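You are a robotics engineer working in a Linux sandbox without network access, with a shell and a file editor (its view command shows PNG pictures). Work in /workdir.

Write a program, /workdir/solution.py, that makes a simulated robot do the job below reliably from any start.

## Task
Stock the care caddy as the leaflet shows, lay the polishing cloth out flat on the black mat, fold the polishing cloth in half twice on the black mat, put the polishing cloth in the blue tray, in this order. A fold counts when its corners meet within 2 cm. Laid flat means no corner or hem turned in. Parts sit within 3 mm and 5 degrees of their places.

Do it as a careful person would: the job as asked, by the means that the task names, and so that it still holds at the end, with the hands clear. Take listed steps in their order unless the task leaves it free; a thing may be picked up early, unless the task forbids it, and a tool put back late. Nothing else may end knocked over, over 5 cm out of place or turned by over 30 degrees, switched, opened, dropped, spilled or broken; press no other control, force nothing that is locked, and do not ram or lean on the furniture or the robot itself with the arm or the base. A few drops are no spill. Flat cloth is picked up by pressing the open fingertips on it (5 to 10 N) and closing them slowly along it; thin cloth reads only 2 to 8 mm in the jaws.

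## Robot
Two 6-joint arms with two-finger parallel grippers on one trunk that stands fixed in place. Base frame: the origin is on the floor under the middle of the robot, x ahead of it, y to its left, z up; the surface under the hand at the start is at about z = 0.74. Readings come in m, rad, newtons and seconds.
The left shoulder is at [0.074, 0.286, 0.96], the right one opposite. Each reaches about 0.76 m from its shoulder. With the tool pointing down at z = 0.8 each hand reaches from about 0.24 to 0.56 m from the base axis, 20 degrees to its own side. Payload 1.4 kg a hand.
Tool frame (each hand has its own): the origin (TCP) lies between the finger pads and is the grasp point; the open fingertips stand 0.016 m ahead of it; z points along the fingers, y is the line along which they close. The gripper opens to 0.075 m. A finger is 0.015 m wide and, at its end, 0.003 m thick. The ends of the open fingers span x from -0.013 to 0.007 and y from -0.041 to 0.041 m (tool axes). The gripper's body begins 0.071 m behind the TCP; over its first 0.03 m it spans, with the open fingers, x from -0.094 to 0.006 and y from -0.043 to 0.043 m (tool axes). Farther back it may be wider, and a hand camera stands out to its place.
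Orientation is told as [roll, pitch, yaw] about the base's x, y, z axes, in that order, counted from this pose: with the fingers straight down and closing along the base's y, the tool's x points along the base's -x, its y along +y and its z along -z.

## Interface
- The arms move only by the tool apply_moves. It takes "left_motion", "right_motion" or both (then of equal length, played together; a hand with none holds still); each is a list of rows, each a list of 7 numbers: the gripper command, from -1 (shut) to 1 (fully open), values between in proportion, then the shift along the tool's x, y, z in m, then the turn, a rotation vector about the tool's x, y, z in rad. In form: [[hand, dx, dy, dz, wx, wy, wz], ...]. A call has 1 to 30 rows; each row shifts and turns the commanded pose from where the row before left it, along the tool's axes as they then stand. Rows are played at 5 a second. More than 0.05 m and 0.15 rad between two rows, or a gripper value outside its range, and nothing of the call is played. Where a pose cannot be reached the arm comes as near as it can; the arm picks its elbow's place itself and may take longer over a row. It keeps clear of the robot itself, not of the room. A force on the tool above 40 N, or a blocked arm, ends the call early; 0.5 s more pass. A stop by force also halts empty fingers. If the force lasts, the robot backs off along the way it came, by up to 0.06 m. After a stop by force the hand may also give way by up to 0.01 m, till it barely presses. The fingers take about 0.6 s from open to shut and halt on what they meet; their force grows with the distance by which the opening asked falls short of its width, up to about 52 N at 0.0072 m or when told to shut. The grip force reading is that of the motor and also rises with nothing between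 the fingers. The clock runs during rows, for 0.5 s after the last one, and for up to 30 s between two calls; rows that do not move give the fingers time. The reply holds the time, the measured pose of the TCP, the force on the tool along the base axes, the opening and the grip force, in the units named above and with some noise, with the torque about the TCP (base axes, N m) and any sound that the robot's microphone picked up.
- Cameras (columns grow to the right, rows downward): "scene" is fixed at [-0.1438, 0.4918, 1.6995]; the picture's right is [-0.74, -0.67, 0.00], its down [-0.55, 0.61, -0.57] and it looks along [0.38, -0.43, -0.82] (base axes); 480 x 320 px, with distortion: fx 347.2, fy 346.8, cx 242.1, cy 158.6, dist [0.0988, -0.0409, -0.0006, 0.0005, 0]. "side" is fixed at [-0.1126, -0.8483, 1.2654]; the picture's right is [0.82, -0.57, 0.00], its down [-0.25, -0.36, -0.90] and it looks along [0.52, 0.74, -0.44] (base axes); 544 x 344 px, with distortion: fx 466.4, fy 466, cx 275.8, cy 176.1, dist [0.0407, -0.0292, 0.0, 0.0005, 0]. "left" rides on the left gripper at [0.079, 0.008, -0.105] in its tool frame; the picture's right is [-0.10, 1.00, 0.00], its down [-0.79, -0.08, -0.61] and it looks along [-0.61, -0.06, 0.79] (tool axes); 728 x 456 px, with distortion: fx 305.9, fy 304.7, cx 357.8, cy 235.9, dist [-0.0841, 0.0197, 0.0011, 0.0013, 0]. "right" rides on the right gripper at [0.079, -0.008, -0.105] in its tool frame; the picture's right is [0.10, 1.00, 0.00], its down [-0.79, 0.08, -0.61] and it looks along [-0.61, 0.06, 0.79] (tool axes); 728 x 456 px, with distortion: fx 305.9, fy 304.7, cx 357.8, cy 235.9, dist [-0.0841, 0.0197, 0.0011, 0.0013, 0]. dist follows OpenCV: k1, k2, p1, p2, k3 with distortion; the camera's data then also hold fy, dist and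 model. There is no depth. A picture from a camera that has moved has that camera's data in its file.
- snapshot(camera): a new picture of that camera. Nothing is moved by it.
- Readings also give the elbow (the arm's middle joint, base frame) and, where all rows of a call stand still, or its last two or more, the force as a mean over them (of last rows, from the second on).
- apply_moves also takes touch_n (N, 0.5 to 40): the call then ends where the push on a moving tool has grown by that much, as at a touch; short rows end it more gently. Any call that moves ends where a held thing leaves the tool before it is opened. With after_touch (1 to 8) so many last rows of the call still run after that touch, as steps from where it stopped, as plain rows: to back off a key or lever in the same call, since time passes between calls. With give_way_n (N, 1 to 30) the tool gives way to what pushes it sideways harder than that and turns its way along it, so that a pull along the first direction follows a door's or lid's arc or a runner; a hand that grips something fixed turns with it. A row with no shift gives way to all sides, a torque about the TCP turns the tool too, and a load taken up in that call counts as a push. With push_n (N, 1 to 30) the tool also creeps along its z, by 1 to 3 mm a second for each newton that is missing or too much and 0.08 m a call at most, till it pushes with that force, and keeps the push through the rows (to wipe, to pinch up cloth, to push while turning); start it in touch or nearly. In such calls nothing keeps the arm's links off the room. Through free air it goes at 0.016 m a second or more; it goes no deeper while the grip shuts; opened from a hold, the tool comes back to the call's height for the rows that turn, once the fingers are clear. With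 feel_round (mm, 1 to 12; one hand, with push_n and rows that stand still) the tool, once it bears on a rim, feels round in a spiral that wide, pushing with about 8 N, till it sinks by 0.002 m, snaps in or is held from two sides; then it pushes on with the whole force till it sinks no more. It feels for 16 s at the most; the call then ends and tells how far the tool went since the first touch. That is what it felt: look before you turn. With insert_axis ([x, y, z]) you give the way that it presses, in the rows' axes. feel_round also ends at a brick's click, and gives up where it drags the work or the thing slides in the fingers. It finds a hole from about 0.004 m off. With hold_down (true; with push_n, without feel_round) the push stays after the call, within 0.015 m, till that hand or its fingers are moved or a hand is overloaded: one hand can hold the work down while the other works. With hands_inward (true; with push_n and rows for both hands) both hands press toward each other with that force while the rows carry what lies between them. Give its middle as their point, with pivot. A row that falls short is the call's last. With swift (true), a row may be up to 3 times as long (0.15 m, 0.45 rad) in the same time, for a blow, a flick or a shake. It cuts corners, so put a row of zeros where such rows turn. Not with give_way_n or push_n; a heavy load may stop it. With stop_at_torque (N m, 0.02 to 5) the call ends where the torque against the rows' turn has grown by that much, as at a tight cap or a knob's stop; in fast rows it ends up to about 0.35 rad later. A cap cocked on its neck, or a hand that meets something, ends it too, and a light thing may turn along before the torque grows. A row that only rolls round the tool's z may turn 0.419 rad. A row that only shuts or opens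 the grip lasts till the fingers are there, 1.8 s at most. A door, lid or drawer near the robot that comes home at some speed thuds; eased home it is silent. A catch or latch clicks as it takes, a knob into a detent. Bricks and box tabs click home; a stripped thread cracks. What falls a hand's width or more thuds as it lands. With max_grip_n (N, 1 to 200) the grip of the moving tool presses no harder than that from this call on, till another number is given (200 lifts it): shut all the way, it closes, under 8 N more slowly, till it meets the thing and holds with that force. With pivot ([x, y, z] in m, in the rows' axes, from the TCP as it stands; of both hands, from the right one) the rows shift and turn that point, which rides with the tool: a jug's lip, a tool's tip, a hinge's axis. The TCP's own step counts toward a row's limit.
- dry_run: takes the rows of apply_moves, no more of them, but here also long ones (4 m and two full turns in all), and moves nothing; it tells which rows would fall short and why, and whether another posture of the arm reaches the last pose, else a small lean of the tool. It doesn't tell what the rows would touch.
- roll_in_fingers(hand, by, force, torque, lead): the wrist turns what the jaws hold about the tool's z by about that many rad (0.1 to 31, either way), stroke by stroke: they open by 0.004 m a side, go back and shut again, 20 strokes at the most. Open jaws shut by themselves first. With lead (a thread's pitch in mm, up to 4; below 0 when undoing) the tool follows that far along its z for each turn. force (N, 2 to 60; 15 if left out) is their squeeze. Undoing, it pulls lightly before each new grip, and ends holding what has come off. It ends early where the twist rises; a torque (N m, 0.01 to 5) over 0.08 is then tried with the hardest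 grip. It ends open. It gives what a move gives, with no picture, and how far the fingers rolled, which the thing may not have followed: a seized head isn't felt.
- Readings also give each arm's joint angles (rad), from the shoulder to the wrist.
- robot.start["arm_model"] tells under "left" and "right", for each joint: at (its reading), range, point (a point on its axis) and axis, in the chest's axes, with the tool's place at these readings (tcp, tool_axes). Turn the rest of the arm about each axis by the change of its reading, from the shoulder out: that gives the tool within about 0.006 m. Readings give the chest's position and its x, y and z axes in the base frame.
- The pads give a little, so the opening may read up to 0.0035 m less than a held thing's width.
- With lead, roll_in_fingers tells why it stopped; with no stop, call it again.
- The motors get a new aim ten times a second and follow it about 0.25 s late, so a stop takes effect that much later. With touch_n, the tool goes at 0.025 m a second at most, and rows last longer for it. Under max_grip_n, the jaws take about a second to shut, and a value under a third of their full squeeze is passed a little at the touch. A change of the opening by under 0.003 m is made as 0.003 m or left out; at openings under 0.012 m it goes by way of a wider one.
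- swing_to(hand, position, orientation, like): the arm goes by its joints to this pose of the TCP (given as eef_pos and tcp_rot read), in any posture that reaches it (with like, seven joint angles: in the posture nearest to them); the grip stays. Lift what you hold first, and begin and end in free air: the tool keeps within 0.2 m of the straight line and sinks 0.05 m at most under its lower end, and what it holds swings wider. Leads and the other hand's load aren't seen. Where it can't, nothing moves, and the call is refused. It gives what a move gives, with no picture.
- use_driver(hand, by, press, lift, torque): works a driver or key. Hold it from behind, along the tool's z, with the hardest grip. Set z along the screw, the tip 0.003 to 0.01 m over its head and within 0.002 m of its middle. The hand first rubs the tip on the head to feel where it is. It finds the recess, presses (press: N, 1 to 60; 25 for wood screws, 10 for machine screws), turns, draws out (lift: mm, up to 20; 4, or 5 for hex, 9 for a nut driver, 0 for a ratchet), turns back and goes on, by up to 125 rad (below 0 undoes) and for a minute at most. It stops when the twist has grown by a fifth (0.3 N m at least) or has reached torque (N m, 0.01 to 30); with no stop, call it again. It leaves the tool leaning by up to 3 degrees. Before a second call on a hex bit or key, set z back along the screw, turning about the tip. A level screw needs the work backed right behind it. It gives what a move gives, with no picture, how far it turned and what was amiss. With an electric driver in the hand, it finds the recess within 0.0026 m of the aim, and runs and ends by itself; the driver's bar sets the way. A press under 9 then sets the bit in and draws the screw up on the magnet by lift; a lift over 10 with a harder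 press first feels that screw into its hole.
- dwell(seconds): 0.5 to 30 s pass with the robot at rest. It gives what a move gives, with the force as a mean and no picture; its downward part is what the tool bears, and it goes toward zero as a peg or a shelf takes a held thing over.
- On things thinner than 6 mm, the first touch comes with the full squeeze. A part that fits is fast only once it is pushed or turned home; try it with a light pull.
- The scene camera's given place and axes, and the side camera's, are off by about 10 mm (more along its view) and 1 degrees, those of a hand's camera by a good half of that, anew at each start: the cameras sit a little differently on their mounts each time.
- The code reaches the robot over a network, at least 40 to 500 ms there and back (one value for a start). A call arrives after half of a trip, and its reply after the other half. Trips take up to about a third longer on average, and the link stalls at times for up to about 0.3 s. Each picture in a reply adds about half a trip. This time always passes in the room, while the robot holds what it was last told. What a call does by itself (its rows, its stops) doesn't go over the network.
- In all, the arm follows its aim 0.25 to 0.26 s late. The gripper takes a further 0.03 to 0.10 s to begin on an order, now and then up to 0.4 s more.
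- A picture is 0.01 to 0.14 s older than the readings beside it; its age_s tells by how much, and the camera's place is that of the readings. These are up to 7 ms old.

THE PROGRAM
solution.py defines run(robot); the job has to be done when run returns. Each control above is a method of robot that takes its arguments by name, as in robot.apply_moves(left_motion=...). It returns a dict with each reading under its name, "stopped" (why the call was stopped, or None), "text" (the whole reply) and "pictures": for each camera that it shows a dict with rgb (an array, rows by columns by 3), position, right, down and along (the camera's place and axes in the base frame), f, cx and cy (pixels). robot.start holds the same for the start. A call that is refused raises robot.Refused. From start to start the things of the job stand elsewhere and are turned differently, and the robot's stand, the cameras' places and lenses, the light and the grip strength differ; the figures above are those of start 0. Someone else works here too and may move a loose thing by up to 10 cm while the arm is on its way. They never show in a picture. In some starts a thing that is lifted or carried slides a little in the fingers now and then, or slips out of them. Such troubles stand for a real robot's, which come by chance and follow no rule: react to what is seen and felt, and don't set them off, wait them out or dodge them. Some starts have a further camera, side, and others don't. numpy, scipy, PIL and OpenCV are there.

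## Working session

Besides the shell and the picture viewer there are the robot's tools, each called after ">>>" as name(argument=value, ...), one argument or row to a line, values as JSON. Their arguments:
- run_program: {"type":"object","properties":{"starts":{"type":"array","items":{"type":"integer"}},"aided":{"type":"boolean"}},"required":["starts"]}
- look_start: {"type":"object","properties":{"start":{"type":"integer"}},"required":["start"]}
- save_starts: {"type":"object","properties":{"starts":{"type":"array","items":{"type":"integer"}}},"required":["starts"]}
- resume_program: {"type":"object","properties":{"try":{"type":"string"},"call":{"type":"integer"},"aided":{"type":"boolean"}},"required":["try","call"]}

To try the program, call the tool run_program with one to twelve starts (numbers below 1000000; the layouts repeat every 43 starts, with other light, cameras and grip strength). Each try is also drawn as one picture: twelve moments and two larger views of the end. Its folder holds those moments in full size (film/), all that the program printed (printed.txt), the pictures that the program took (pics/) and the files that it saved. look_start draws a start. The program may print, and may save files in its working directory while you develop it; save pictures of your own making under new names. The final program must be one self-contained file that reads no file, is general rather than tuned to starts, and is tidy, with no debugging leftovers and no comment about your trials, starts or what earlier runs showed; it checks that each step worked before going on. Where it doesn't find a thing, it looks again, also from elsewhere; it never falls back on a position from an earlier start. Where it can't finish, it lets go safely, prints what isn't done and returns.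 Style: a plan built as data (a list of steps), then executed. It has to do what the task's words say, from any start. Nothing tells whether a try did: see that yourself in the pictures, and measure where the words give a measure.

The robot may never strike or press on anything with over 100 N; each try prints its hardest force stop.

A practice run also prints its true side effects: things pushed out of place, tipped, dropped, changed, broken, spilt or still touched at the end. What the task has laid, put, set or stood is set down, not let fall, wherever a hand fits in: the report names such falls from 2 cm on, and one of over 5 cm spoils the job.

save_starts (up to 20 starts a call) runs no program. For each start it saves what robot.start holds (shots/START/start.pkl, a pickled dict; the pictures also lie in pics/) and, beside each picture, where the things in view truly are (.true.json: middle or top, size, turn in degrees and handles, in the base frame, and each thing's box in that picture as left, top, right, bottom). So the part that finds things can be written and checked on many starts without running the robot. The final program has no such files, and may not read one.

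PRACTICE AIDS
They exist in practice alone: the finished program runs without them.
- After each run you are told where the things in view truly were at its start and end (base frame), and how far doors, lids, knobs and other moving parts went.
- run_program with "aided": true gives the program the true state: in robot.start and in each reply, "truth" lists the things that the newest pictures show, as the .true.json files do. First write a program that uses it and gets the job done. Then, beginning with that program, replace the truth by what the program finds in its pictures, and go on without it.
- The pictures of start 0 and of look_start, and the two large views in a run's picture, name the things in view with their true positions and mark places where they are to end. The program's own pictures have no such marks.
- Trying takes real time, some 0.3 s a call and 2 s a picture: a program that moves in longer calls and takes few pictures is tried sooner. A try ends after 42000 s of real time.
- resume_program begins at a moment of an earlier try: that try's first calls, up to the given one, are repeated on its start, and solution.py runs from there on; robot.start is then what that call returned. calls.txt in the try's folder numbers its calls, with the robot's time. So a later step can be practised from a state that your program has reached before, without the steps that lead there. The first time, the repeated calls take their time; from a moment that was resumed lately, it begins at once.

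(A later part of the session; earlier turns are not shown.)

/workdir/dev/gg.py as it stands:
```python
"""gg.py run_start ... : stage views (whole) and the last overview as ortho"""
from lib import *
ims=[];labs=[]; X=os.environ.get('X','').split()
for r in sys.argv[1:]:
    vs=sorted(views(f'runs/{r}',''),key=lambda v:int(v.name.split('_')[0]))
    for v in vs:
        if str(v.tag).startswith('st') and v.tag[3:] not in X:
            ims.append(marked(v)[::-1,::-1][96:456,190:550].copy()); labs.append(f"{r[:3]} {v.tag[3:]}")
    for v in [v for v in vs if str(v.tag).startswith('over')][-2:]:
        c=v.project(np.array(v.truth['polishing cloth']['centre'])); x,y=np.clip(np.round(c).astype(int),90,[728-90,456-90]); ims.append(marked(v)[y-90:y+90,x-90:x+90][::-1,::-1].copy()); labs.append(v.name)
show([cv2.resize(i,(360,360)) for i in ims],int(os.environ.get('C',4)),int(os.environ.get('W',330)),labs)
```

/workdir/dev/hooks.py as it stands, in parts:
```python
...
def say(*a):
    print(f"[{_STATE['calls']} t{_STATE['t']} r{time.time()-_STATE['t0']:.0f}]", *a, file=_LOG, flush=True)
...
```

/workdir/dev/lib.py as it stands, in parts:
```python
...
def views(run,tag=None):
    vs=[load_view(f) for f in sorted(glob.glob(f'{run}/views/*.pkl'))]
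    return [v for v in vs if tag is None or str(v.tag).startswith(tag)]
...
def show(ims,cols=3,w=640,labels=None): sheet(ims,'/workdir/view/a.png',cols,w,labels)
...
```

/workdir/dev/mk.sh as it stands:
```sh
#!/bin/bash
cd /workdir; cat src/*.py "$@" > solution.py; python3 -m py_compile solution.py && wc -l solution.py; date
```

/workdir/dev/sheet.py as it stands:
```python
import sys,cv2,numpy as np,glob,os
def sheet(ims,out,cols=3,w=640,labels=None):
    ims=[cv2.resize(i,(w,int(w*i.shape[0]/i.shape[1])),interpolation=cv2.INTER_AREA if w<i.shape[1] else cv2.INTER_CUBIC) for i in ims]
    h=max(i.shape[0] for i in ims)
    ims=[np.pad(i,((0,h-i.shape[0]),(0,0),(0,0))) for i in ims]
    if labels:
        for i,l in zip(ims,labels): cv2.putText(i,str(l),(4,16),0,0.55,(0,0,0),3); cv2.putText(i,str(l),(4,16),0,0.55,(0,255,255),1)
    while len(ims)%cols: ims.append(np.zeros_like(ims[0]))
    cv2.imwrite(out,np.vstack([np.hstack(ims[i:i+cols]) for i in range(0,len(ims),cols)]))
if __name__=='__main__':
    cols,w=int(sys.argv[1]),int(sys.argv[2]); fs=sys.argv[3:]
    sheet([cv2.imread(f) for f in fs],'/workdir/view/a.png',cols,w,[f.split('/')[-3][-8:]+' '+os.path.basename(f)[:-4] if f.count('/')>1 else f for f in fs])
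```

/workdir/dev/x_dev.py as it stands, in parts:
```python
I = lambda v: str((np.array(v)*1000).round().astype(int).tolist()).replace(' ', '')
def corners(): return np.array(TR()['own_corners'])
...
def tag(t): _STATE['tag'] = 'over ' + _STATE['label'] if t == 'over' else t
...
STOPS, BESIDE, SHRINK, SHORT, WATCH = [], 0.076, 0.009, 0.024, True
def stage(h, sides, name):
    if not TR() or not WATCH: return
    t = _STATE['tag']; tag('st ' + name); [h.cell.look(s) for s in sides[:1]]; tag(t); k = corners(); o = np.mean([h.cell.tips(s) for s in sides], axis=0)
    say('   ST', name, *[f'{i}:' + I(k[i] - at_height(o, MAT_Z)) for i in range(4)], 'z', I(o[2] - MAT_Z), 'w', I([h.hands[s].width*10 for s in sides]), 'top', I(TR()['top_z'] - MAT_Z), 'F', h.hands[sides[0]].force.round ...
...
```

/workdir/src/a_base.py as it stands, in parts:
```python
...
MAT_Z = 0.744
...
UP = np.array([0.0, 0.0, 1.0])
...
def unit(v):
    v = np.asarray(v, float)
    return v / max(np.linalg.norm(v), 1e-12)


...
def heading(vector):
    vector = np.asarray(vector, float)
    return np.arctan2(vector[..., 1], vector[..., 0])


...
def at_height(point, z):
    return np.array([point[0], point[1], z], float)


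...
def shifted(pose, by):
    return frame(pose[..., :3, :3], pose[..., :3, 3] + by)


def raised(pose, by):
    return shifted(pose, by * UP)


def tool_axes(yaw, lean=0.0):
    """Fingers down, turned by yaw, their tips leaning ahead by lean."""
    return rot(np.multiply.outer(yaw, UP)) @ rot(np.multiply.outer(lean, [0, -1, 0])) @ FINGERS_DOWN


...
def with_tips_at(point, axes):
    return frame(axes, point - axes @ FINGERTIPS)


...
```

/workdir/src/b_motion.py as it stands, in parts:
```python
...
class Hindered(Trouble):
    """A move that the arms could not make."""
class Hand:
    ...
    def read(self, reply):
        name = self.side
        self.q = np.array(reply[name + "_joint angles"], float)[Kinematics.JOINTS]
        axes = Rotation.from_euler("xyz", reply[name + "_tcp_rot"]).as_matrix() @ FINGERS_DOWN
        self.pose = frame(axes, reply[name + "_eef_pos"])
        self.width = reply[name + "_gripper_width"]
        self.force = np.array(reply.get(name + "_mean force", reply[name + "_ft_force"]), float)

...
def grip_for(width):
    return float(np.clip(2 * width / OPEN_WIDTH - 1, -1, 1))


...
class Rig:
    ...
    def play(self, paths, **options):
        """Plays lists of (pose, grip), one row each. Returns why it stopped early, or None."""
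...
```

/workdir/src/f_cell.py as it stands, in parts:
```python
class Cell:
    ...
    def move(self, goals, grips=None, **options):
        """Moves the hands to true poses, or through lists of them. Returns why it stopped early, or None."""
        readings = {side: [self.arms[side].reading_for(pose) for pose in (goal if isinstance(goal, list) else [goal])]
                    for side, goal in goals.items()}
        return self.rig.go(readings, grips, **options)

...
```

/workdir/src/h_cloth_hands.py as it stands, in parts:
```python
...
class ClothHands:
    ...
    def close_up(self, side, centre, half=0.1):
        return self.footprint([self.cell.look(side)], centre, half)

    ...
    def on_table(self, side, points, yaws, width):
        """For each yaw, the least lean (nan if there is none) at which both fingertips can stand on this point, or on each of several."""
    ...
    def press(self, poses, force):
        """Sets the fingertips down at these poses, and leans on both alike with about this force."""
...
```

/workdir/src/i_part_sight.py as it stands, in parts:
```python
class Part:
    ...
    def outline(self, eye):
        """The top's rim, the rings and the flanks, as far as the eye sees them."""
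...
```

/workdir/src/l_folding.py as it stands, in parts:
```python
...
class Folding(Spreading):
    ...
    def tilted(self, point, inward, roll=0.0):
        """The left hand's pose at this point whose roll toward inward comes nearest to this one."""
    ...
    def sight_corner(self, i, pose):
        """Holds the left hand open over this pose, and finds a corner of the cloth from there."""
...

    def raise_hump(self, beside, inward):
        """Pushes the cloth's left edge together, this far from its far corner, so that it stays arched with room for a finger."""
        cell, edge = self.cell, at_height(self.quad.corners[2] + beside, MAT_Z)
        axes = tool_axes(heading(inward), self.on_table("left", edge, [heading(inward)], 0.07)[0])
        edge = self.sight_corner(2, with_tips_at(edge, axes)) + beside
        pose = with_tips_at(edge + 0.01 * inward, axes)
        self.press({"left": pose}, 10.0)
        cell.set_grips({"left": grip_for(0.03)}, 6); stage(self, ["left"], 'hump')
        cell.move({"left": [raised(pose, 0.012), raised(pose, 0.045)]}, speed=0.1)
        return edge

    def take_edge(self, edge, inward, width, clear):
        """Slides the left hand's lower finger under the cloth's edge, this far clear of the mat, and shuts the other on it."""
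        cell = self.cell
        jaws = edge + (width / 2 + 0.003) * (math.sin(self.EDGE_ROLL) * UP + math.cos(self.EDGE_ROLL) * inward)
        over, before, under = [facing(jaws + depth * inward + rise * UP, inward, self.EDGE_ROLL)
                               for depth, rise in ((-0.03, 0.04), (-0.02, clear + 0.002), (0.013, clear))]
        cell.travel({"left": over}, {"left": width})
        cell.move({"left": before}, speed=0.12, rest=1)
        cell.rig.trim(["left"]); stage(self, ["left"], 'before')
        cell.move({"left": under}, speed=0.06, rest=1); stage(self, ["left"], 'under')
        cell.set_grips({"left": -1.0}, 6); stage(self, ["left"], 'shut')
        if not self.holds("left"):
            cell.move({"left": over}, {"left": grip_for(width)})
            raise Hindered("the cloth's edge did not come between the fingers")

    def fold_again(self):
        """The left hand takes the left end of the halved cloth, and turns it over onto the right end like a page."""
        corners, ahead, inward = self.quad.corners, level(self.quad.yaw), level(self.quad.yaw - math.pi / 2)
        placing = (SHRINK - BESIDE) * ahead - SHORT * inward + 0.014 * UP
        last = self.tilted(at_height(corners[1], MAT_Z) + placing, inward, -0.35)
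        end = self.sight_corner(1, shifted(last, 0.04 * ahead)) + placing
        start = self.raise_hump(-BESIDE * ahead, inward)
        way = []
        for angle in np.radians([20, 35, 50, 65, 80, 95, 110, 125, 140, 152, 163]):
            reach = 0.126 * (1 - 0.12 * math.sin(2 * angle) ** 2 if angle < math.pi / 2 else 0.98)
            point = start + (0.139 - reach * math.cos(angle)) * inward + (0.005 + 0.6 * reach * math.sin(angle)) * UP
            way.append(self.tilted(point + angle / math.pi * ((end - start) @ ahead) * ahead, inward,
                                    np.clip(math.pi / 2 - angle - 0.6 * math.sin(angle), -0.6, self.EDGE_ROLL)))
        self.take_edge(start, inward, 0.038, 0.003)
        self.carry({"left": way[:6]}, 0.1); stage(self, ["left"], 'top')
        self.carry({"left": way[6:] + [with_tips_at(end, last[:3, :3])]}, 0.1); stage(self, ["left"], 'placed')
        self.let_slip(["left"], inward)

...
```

View /workdir/view/a.png

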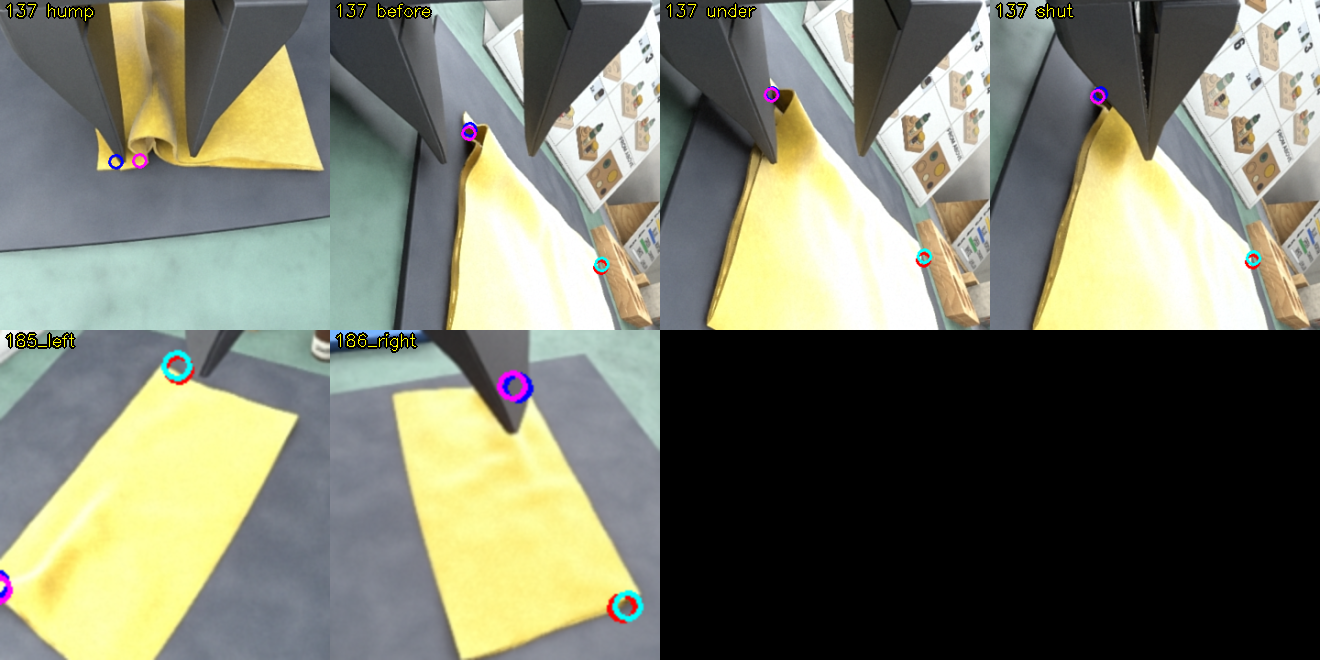

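```bash
cd /workdir; python3 - <<'E'
p='/workdir/src/l_folding.py'; s=open(p).read()
i=s.index('    def raise_hump('); j=s.index('    def take_edge(')
s=s[:i]+'''    def arch_near(self, edge, inward):
        """Where a close picture shows the mat under the cloth's edge, and how far that lies from the edge's far end."""
        cloth, across = self.close_up("left", edge), np.cross(UP, inward)
        offsets = cloth.outline[cloth.free] - edge
        depth, aside = offsets @ inward, offsets @ across
        places = np.arange(-0.06, np.max(aside[depth < 0.03], initial=-0.05) + 0.001, 0.002)
        depths = np.array([np.min(depth[np.abs(aside - place) < 0.0015], initial=0.05) for place in places])
        notch = depths - ndimage.grey_opening(depths, 25, mode="nearest")
        notch[-4:] = 0
        say('   profile', I(depths), 'end', I(places[-1]))
        if notch.max() < 0.004:
            raise Hindered("the cloth's edge did not stay arched")
        middle = np.average(places, weights=np.maximum(notch - notch.max() / 2, 0))
        say('   arch', I([middle, notch.max(), np.median(depths)]))
        return edge + middle * across + np.median(depths) * inward, places[-1] - middle

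    def raise_hump(self, beside, inward):
        """Pushes the cloth's left edge together, this far from its far corner, so that it stays arched with room for a finger."""
        cell, edge = self.cell, at_height(self.quad.corners[2] + beside, MAT_Z)
        axes = tool_axes(heading(inward), self.on_table("left", edge, [heading(inward)], 0.07)[0])
        edge = self.sight_corner(2, with_tips_at(edge, axes)) + beside
        pose = with_tips_at(edge + 0.01 * inward, axes)
        self.press({"left": pose}, 10.0)
        cell.rig.play({"left": [(shifted(self.hands["left"].goal, KEEP * (0.07 - width) / 2 * unit(beside)), grip_for(width)) for width in np.linspace(0.07, HUMP_TO, 7)[1:]]}); stage(self, ["left"], 'hump')
        pose = shifted(pose, KEEP * (0.07 - HUMP_TO) / 2 * unit(beside))
        cell.move({"left": [raised(pose, 0.012), raised(pose, 0.04)]}, speed=0.1)
        cell.move({"left": raised(with_tips_at(edge - 0.01 * inward, axes), 0.06)}, {"left": 1.0}, rest=2); tag('st arch')
        return self.arch_near(edge, inward)

'''+s[j:]
a='''        placing = (SHRINK - BESIDE) * ahead - SHORT * inward + 0.014 * UP
        last = self.tilted(at_height(corners[1], MAT_Z) + placing, inward, -0.35)
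        end = self.sight_corner(1, shifted(last, 0.04 * ahead)) + placing
        start = self.raise_hump(-BESIDE * ahead, inward)
'''
b='''        last = self.tilted(at_height(corners[1], MAT_Z) - BESIDE * ahead - SHORT * inward + 0.014 * UP, inward, -0.35)
        goal = self.sight_corner(1, shifted(last, 0.04 * ahead))
        start, beside = self.raise_hump(-BESIDE * ahead, inward); tag('do')
        end = goal - (beside + SHRINK) * ahead - SHORT * inward + 0.014 * UP
'''
assert a in s; s=s.replace(a,b)
open(p,'w').write(s)
E
echo "KEEP, HUMP_TO = 0.0, 0.03" > dev/x_k.py; echo "138 135_start5 155 look('F');knob(BESIDE=0.048,SHRINK=0.004,KEEP=0.5);h.fold_again();look('G')" >> dev/resume.txt; dev/mk.sh dev/hooks.py dev/x_dev.py dev/x_k.py
```

```text
2870 solution.py
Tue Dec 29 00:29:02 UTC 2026
```

>>> resume_program(
  try="135_start5",
  call=155,
  aided=true,
)

```text
start 5: the program ran to its end; ended at 344 s after 37 calls; force stops 0; side effects: none; picture: runs/138_start5/film.png
truly, at the start (base frame, m): floor oil bottle middle [0.219, -0.456, 0.79], turned -174.0 degrees; beeswax jar middle [0.288, -0.432, 0.76], turned 9.0 degrees; felt buffer middle [0.3, -0.551, 0.764], turned -9.0 degrees; light stain pot middle [0.24, -0.352, 0.763], turned -49.0 degrees; dark stain pot middle [0.279, -0.297, 0.763], turned -172.0 degrees; polishing cloth middle [0.47, 0.301, 0.76], its own corners [[0.431, 0.285, 0.741], [0.487, 0.192, 0.741], [0.421, 0.252, 0.747], [0.538, 0.385, 0.743]], 22% lying open; black mat top [0.353, -0.07, 0.744], turned -90.0 degrees; tray top [0.283, 0.285, 0.744], turned -92.0 degrees; care caddy middle [0.423, -0.395, 0.753], turned -90.0 degrees; blue tray middle [0.283, 0.285, 0.75], turned -92.0 degrees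; leaflet middle [0.679, -0.193, 0.873], turned -100.0 degrees
truly, at the end (base frame, m): floor oil bottle middle [0.219, -0.456, 0.79], turned -174.0 degrees; beeswax jar middle [0.288, -0.432, 0.76], turned 9.0 degrees; felt buffer middle [0.3, -0.551, 0.764], turned -9.0 degrees; light stain pot middle [0.24, -0.352, 0.763], turned -49.0 degrees; dark stain pot middle [0.279, -0.297, 0.763], turned -172.0 degrees; polishing cloth middle [0.37, -0.104, 0.75], its own corners [[0.42, -0.203, 0.747], [0.453, 0.025, 0.745], [0.421, -0.202, 0.757], [0.424, -0.202, 0.748]], 35% lying open; black mat top [0.353, -0.07, 0.744], turned -90.0 degrees; tray top [0.283, 0.285, 0.744], turned -92.0 degrees; blue tray middle [0.283, 0.285, 0.75], turned -92.0 degrees; care caddy middle [0.423, -0.395, 0.753], turned -90.0 degrees
```

```bash
cd /workdir; cat runs/138_start5/log.txt | cut -c1-260; C=5 W=300 ./py dev/gg.py 138_start5
```

```text
[158 t280.7 r10] STATE Fr open 0.5 area 0.0421 sides [146,289,142,290] fill 0.984 dent 1 yaw -0 box [146,293] mat 1 MEET {21:10,30:4} z [7,1,2,9]
[160 t286.8 r20]    corner 1 [-4,-3,0]
[162 t292.0 r30]    corner 2 [1,0,0]
[171 t305.6 r116]    ST hump 0:[31,-279,6] 1:[26,5,1] 2:[14,7,2] 3:[35,-278,8] z 4 w [304] top 28 F [ 0. -0.  9.]
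[174 t309.6 r136]    profile [-6,-6,-5,-5,-5,-5,-4,-4,-4,-3,-3,-3,-2,-2,-2,-2,-2,-2,-2,-2,-2,-2,-2,-2,-2,-1,-1,-1,0,0,1,2,2,3,4,5,5,6,5,5,4,3,2,1,0,0,0,0,0,2,3,3,4,4,4,4] end 50
[174 t309.6 r136]    arch [14,6,0]
[178 t318.1 r149]    ST before 0:[13,-300,7] 1:[27,-20,1] 2:[12,-15,2] 3:[17,-298,9] z 24 w [378] top 26 F [-0. -1.  1.]
[180 t320.6 r157]    ST under 0:[14,-268,7] 1:[28,12,1] 2:[19,15,2] 3:[18,-266,9] z 21 w [378] top 22 F [-1. -1.  0.]
[182 t324.1 r174]    ST shut 0:[15,-268,7] 1:[25,11,9] 2:[31,7,20] 3:[19,-267,9] z 18 w [18] top 27 F [0. 0. 0.]
[184 t329.2 r207]    ST top 0:[14,-142,7] 1:[33,138,5] 2:[35,-5,85] 3:[18,-141,9] z 80 w [18] top 90 F [-2.  2.  0.]
[186 t332.8 r230]    ST placed 0:[17,-34,6] 1:[44,199,1] 2:[35,-4,25] 3:[21,-32,9] z 19 w [18] top 34 F [-3.  2.  1.]
[192 t342.6 r273] STATE Gr open 0.35 area 0.0273 sides [197,223,110,167] fill 0.749 dent 48 yaw 1 box [151,241] mat 1 MEET {20:10,30:4,32:9} z [3,1,13,4]
[192 t342.6 r273] END
```

View /workdir/view/a.png

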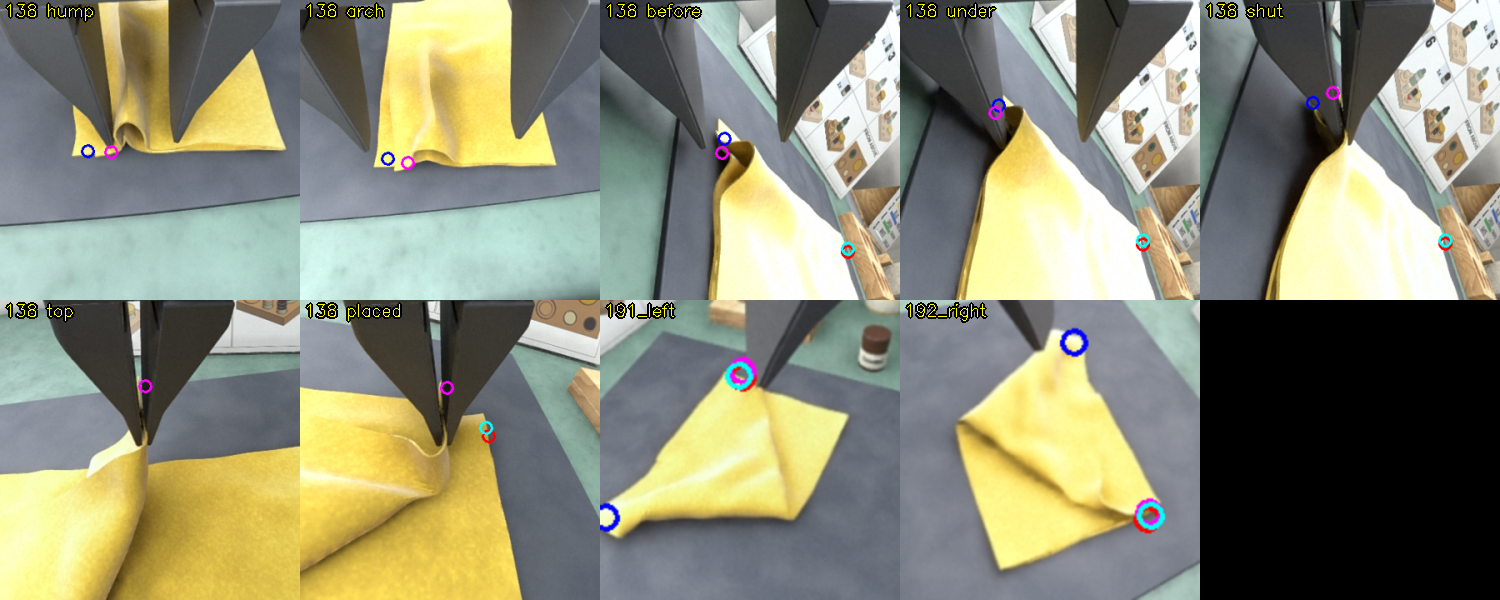

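```bash
cd /workdir; ./py - <<'E'
import sys; sys.path.insert(0,'dev')
from lib import *
ims=[];labs=[]
for r,names in (('138_start5',('171','174','178','180')),('137_start5',('171','178')),('136_start5',('169','173'))):
  for v in sorted(views('runs/'+r,''),key=lambda v:int(v.name.split('_')[0])):
    if v.name[:3] in names:
        im=(255*(v.rgb[::-1,::-1,::-1]/255.)**0.8).astype(np.uint8); ims.append(cv2.resize(im[190:330,270:450],None,fx=3,fy=3,interpolation=cv2.INTER_CUBIC)); labs.append(r[:3]+' '+v.tag)
show(ims,4,450,labs)
E
```

```text
(no output)
```

View /workdir/view/a.png

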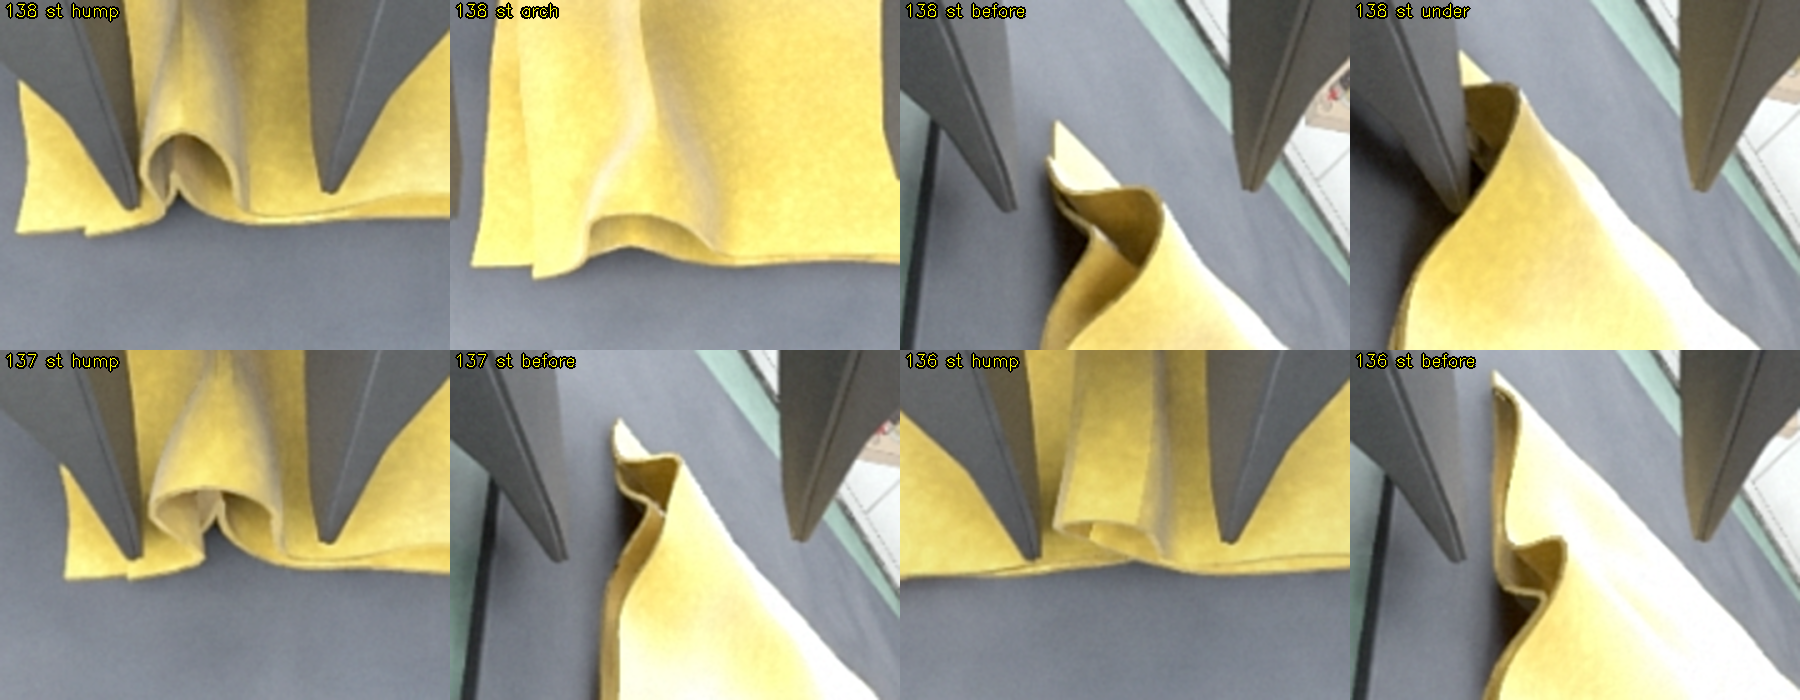

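```bash
cd /workdir; sed -i 's/(0.013, clear))\]/(DEEP, clear))]/' src/l_folding.py; sed -i 's/self.take_edge(start, inward, 0.038, 0.003)/self.take_edge(start, inward, JAWS, CLEAR)/' src/l_folding.py; echo "KEEP, HUMP_TO, DEEP, JAWS, CLEAR = 0.0, 0.03, 0.013, 0.038, 0.003" > dev/x_k.py; echo "139 135_start5 155 look('F');knob(BESIDE=0.048,SHRINK=0.008,KEEP=1.0,HUMP_TO=0.024,DEEP=0.023,CLEAR=0.002,SHORT=0.028);h.fold_again();look('G')" >> dev/resume.txt; dev/mk.sh dev/hooks.py dev/x_dev.py dev/x_k.py
```

```text
2870 solution.py
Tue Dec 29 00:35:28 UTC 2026
```

>>> resume_program(
  try="135_start5",
  call=155,
  aided=true,
)

```text
start 5: the program ran to its end; ended at 344 s after 36 calls; force stops 0; side effects: none; picture: runs/139_start5/film.png
truly, at the start (base frame, m): floor oil bottle middle [0.219, -0.456, 0.79], turned -174.0 degrees; beeswax jar middle [0.288, -0.432, 0.76], turned 9.0 degrees; felt buffer middle [0.3, -0.551, 0.764], turned -9.0 degrees; light stain pot middle [0.24, -0.352, 0.763], turned -49.0 degrees; dark stain pot middle [0.279, -0.297, 0.763], turned -172.0 degrees; polishing cloth middle [0.47, 0.301, 0.76], its own corners [[0.431, 0.285, 0.741], [0.487, 0.192, 0.741], [0.421, 0.252, 0.747], [0.538, 0.385, 0.743]], 22% lying open; black mat top [0.353, -0.07, 0.744], turned -90.0 degrees; tray top [0.283, 0.285, 0.744], turned -92.0 degrees; care caddy middle [0.423, -0.395, 0.753], turned -90.0 degrees; blue tray middle [0.283, 0.285, 0.75], turned -92.0 degrees; leaflet middle [0.679, -0.193, 0.873], turned -100.0 degrees
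truly, at the end (base frame, m): floor oil bottle middle [0.219, -0.456, 0.79], turned -174.0 degrees; beeswax jar middle [0.288, -0.432, 0.76], turned 9.0 degrees; felt buffer middle [0.3, -0.551, 0.764], turned -9.0 degrees; light stain pot middle [0.24, -0.352, 0.763], turned -49.0 degrees; dark stain pot middle [0.279, -0.297, 0.763], turned -172.0 degrees; polishing cloth middle [0.369, -0.098, 0.752], its own corners [[0.423, -0.189, 0.749], [0.462, 0.016, 0.745], [0.414, -0.2, 0.754], [0.427, -0.188, 0.75]], 34% lying open; black mat top [0.353, -0.07, 0.744], turned -90.0 degrees; tray top [0.283, 0.285, 0.744], turned -92.0 degrees; blue tray middle [0.283, 0.285, 0.75], turned -92.0 degrees; care caddy middle [0.423, -0.395, 0.753], turned -90.0 degrees
```

```bash
cd /workdir; cat runs/139_start5/log.txt | cut -c1-260; C=5 W=300 ./py dev/gg.py 139_start5
```

```text
[158 t280.8 r8] STATE Fr open 0.5 area 0.0421 sides [146,289,142,291] fill 0.987 dent 1 yaw -0 box [146,292] mat 1 MEET {21:10,30:4} z [7,1,2,9]
[160 t287.0 r15]    corner 1 [-3,-4,0]
[162 t292.1 r23]    corner 2 [1,1,0]
[168 t302.1 r84]    ST hump 0:[39,-277,7] 1:[27,5,2] 2:[12,6,2] 3:[43,-275,8] z 4 w [235] top 28 F [ 2. -0.  8.]
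[171 t306.4 r100]    profile [-5,-5,-5,-5,-4,-4,-4,-4,-4,-4,-4,-4,-4,-4,-4,-5,-5,-5,-5,-5,-5,-4,-4,-3,-2,-1,1,2,4,4,2,-1,-2,-3,-3,-4,-4,-5,-5,-4,-2,-2,-2,-2,-2,-2,-2,-1,19,28] end 38
[171 t306.4 r100]    arch [-4,9,-4]
[177 t317.7 r114]    ST before 0:[34,-298,7] 1:[27,-17,1] 2:[11,-14,3] 3:[38,-296,8] z 23 w [377] top 29 F [-0. -1.  0.]
[179 t320.4 r123]    ST under 0:[35,-256,7] 1:[25,20,5] 2:[23,22,7] 3:[38,-254,9] z 21 w [377] top 26 F [-0.  1.  0.]
[181 t323.9 r140]    ST shut 0:[35,-256,7] 1:[23,18,14] 2:[33,13,27] 3:[38,-254,9] z 21 w [18] top 33 F [-0.  0.  1.]
[183 t329.0 r173]    ST top 0:[31,-138,7] 1:[29,143,4] 2:[37,-9,96] 3:[34,-136,9] z 81 w [17] top 99 F [-1.  2. -1.]
[185 t332.5 r203]    ST placed 0:[30,-24,4] 1:[62,192,1] 2:[37,-1,32] 3:[34,-23,4] z 17 w [17] top 43 F [-2.  2.  0.]
[191 t342.3 r245] STATE Gr open 0.34 area 0.0268 sides [199,224,117,170] fill 0.699 dent 50 yaw -1 box [160,240] mat 1 MEET {20:15,30:4,32:18} z [5,1,10,6]
[191 t342.3 r245] END
```

View /workdir/view/a.png

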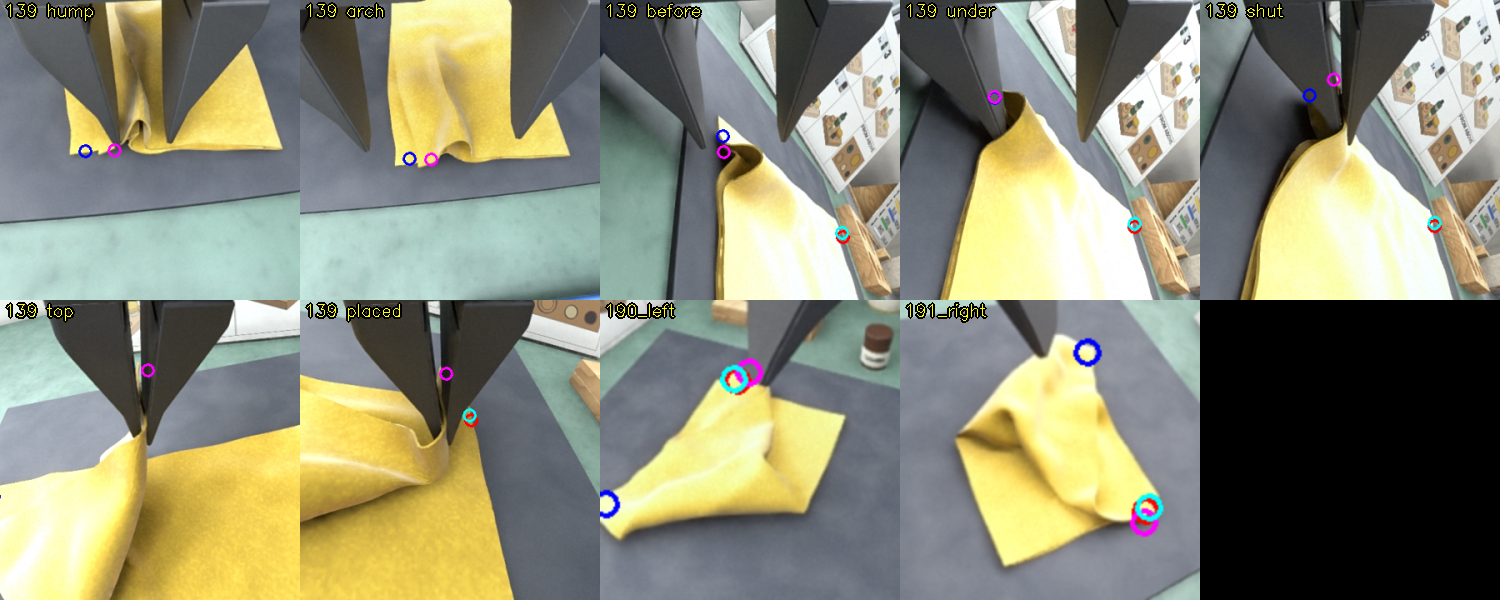

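```bash
cd /workdir; ./py - <<'E'
import sys; sys.path.insert(0,'dev')
from lib import *
ims=[];labs=[]
for r,names in (('139_start5',('171','177','179','181')),('138_start5',('180','182')),('136_start5',('175','177'))):
  for v in sorted(views('runs/'+r,''),key=lambda v:int(v.name.split('_')[0])):
    if v.name[:3] in names:
        im=(255*(v.rgb[::-1,::-1,::-1]/255.)**0.55).astype(np.uint8); ims.append(cv2.resize(im[180:340,260:440],None,fx=3,fy=3,interpolation=cv2.INTER_CUBIC)); labs.append(r[:3]+' '+v.tag)
show(ims,4,480,labs)
E
```

```text
(no output)
```

View /workdir/view/a.png

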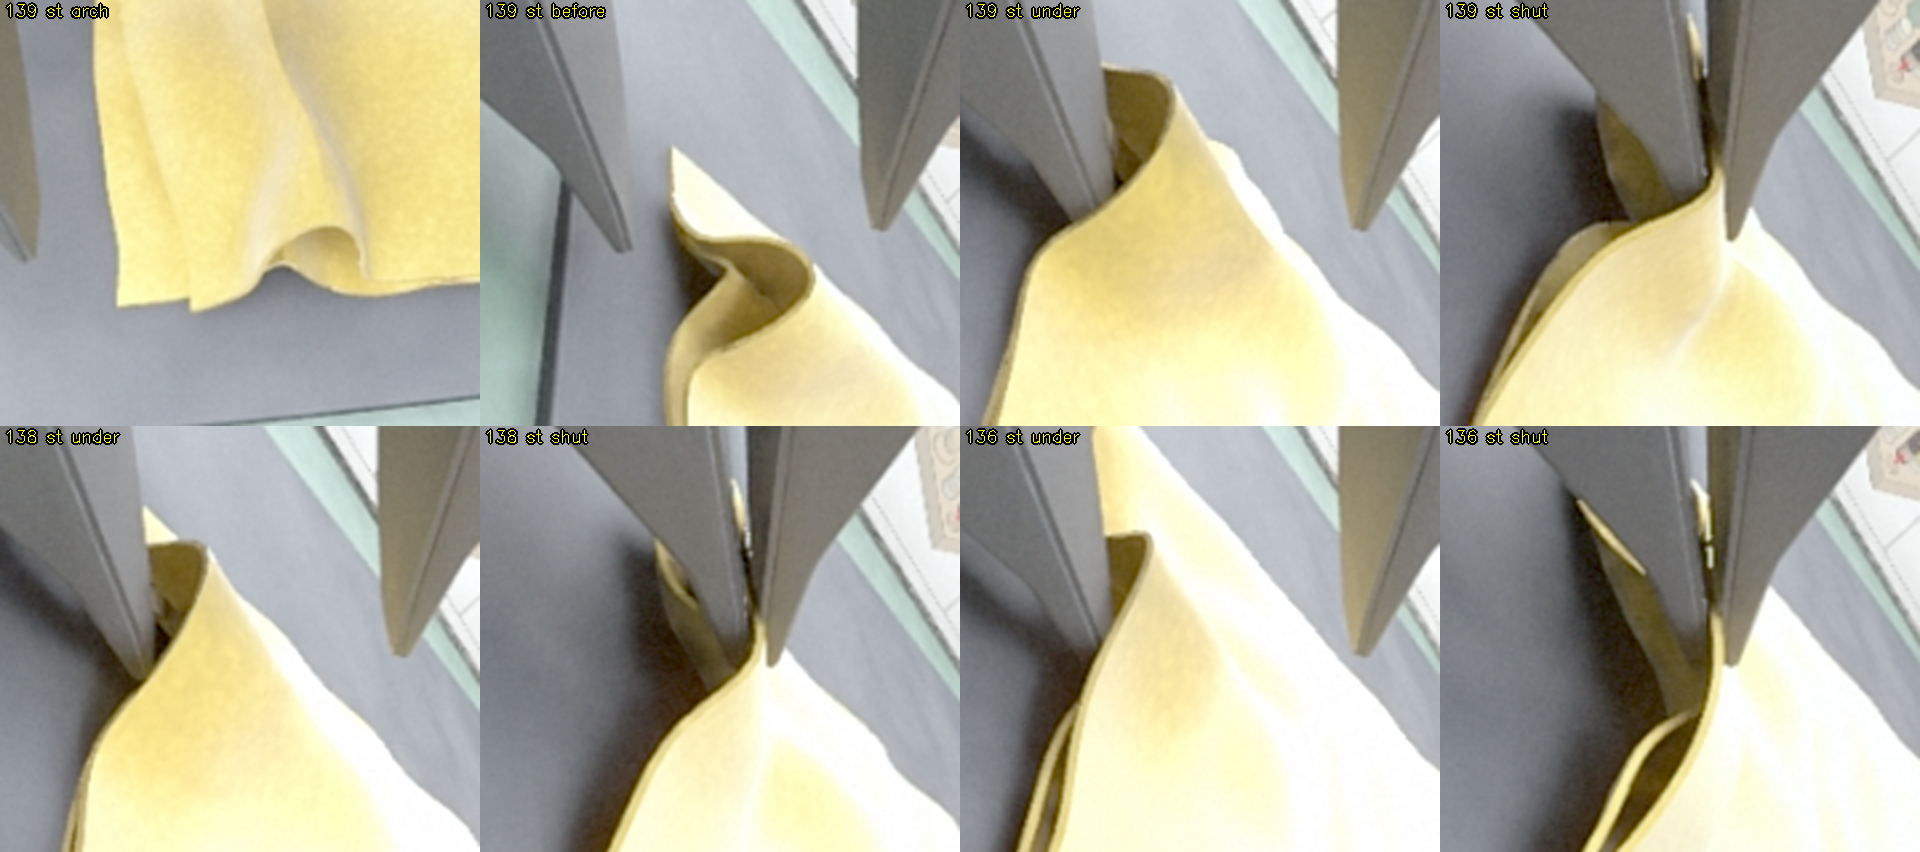

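```bash
cd /workdir; sed -n '20,52p' dev/resume.txt | cut -c1-170; for r in $(seq 88 117); do d=$(ls -d runs/$(printf %03d $r)_* 2>/dev/null | head -1); [ -n "$d" ] && echo "$r: $(grep -h 'STATE G' runs/$(printf %03d $r)_*/log.txt 2>/dev/null | sed -E 's/.*box (\[[0-9,]+\]).*(MAX [0-9]+|MEET \S+).*/\1\2/' | tr '\n' ' ' | cut -c1-200)"; done
```

```text
086 055_start10 102 look('F');f7(h,ROLL(100));look('G')
087 055_start31 168 look('F');f7(h,ROLL(100));look('G')
088 055_start31 168 look('F');f8(h);look('G')
089 055_start9 158 look('F');f8(h);look('G')
090 055_start31 168 look('F');f8(h);look('G')
091 055_start9 158 look('F');f8(h);look('G')
092 055_start31 168 look('F');f9(h,e=3);look('G')
093 055_start9 158 look('F');f9(h,e=4);look('G')
094 055_start9 158 look('F');f10(h,e=4);look('G')
095 055_start10 102 look('F');f10(h,e=4);look('G')
096 055_start31 168 look('F');e1(h,[(0,10,60,12),(-85,18,60,12),(85,7,45,2)]);look('F')
097 055_start10 102 look('F');e1(h,[(0,18,50,10),(-85,7,60,2),(85,7,45,14)]);look('F')
098 055_start31 168 look('F');f11(h,e=4);look('G')
099 055_start9 158 look('F');f11(h,e=4);look('G')
100 055_start10 102 look('F');f11(h,e=4,W1=36);look('G')
101 055_start31 168 look('F');e2(h,[(0,10,55,14,25),(-85,10,55,14,25),(85,15,55,14,25)]);look('F')
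102 055_start10 102 look('F');e2(h,[(0,10,55,16,-25),(-85,10,55,16,-25),(85,10,55,16,25)]);look('F')
103 055_start9 158 look('F');e2(h,[(0,10,55,18,25),(-85,10,55,18,-25),(85,10,55,18,0)]);look('F')
104 055_start31 148 look();upto(10);plan[9].__dict__.update(tries=1,fall_back=None);plan[8].__dict__.update(fall_back=None);8
105 104_start31 171 look('G');h.fold_again();look('G')
106 055_start9 141 look();upto(10);plan[9].__dict__.update(tries=1,fall_back=None);plan[8].__dict__.update(fall_back=None);8
107 055_start10 83 look();upto(10);plan[9].__dict__.update(tries=1,fall_back=None);plan[8].__dict__.update(fall_back=None);8
108 055_start10 83 look();g1(h,55,(0.41,-0.075));look('F');g2(h);look('G')
109 055_start9 141 look();g1(h,55,(0.39,-0.075));look('F');g2(h);look('G')
110 107_start10 106 look('F');s1(h);look('G')
111 107_start10 106 look('F');s1(h,1);look('G')
112 104_start31 171 look('F');s1(h,-1,yn=45);look('G')
113 107_start10 106 look('F');s2(h,1);look('G')
114 104_start31 171 look('F');s2(h,-1);look('G')
115 107_start10 106 look('F');s3(h,1,lays=(P1,P2,P3));look('G')
116 104_start31 171 look('F');s3(h,-1,lays=(P1,P2,P3));look('G')
117 104_start31 171 look('F');iron(h);look('F');s3(h,-1,lays=(P2,));look('G')
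118 cloth
88: [152,273]MEET {10:6,32:4} 
89: [153,160]MEET {10:58,20:74,21:19,32:114} 
90: [155,145]MEET {10:25,20:26,21:23,30:23,31:21,32:4} 
91: [157,155]MEET {10:2,20:27,21:25,30:25,31:24,32:24} 
92: [152,222]MEET {10:9,32:4} 
93: [145,152]MEET {10:50,20:69,21:24,30:32,31:69,32:91} 
94: [152,236]MEET {20:107,21:97,30:108,31:97,32:9} 
95: [164,176]MEET {10:33,20:17,21:44,30:13,31:40,32:27} 
96: 
97: 
98: [147,148]MEET {10:29,20:21,21:25,30:15,31:20,32:7} 
99: [156,159]MEET {10:23,20:21,21:25,30:32,31:36,32:17} 
100: [155,160]MEET {10:17,20:25,21:11,30:69,31:82,32:82} 
101: 
102: 
103: 
104: 
105: [146,294]MEET {10:3,32:2} [152,150]MEET {10:17,20:18,21:34,30:26,31:38,32:13} 
106: [148,156]MEET {10:27,20:29,21:24,30:25,31:32,32:26} 
107: [151,153]MEET {10:39,20:48,21:10,30:67,31:29,32:25} 
108: [160,151]MEET {10:15,20:35,21:20,30:37,31:23,32:5} 
109: [289,296]MEET {} 
110: [146,295]MEET {21:2,30:5} 
111: [149,144]MEET {10:11,20:14,21:19,30:11,31:14,32:19} 
112: [155,154]MEET {10:28,20:14,21:29,30:18,31:32,32:4} 
113: [158,126]MEET {10:25,20:27,21:4,30:33,31:32,32:30} 
114: [152,125]MEET {10:3,20:41,21:40,30:45,31:44,32:17} 
115: [153,163]MEET {10:20,20:38,21:50,30:9,31:16,32:35} 
116: [154,140]MEET {10:38,20:31,21:23,30:48,31:27,32:17} 
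117: [163,150]MEET {10:39,20:5,21:38,30:9,31:46,32:8} 
```

```bash
cd /workdir; grep -h "^def " dev/x_c.py dev/x_e.py dev/x_f.py dev/x_g.py dev/x_s.py dev/x_t.py dev/x_q.py | cut -c1-200; grep -h -A1 "^def " dev/x_c.py dev/x_e.py dev/x_f.py dev/x_g.py dev/x_s.py dev/x_t.py dev/x_q.py | grep '"""' | cut -c1-200; ls dev/*sim* 
```

```text
def corners(): return np.array(TR()['own_corners'])
def label(g):
def state(h, t):
def checkpoint(c, **more):
def resume(robot):
def short_trace(): return ' | '.join(l.strip()[-70:] for l in traceback.format_exc().splitlines() if ('File' in l and 'solution' in l) or 'Error' in l)[-500:]
def attempt(h, f, t):
def parts_by_truth(c):
def cloth_job(h, rounds=12, first=0):
def peek(h, side, corner, inward, t, k, yaw=None):
def setup(h, i):
def down(h, side, pose, width=0.0):
def snap(h, side, corner, k, t):
def posed(h, side, p, ridge, width, far=None):
def skim(h, i, rises=(0.003, 0.002), start=0.045, end=0.03, across=True):
def flip(h, a, b):
def drag(h, side, a, by, force=5):
def edge(h, i):
def untuck2(h, i, depth=0.085, high=0.06):
def run(robot):
def seen_corners(h, view, expected, within=0.03):
def expected_dirs(points, bulk):
def settle(c, poses, force):
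def close(c, sides, W, rows=5):
def legs(c, s, pts, along):
def fold1(c, h, near, way=-1, W=0.045, force=7, inset=0.012, taut=0.008, wipe=0.025):
def release(c, sides, way, wipe, W=0.045):
def strip_ends(f, p, e, along):
def fold2(c, h, near, s1=0.012, W1=0.075, lift=0.04, share=0.5, W2=0.05, f2=3, wipe=0.025, sg=1, drag=0.06, bias=0.0035, tilt=0.0):
def carry(c, h, kind='drag', W=0.04, force=6):
def square_up(c, h, depth=0.012, w=0.018, force=6, s='right', W=0.07, inw=None):
def carry2(c, h, kind, W=0.06, force=6, depth=0.022):
def slanted(h, side, point, yaw, width, want=0.0, roll=0.0, rolls=(0, -10, 10, -20, 20, -30, 30), skip=()):
def duo(h, points, yaws, width, **k):
def pairs(): return ' '.join('%d,%d/%d,%d' % (*a, *b) for a, b in _STATE.pop('pairs', []))
def f1_plan(h, far, way, middle, yaw, half=0.1245, W=0.045):
def tilted(h, side, point, yaw, width, most=62, level_only=False):
def duo2(h, points, yaws, widths, weights=(1, 1), level_only=(False, False), margin=0.008):
def nose(h, side, corner, inward, yaw, W, depth, F, pose=None, lift=0.02):
def s1(h, e=-1, W=62, depth=22, F=7.0, yn=90, drag=40, high=125, stop=0, over=0, op=30, Wn=45):
def second(h, side, pose, corner, inward, W, depth, F):
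def s2(h, e=-1, W=55, depth=20, F=7.0, yn=45, high=105, over=0, op=30, Wn=50, turn=(90, 60), two=True, wipe=0, tilt=0):
def s3(h, e=-1, W=55, depth=20, F=7.0, yn=45, lays=(P1,), over=0, op=30, Wn=55, span=112, fold='near', lift=290, first=True):
def iron(h, F=6.0, inset=8, fold='near'):
def run(robot):
def facing(point, inward, turn, roll, lean):
def watch(h, sides, name, B, o=None):
def place(h):
def f1(h, W=70, W2=30, F=8.0, g=53, inset=10, lean=23, depth=13, Wi=46, high=0.6, lead=35, short=17, zend=14, wipe=30, op=16, wing=45, stop=0, zw=4):
    """dev/resume.txt: RUN CALL [words]"""
    """extent of the strip along its length, near its fold edge and near its open edge"""
    """poses with the tips at a point closing across yaw, sorted by how far they lean; roll>0 tips the top of the hand outward"""
    """poses with the tips at a point, tilted from fingers-down at this yaw, least tilt first"""
dev/t_sim.py
dev/x_sim.py
```

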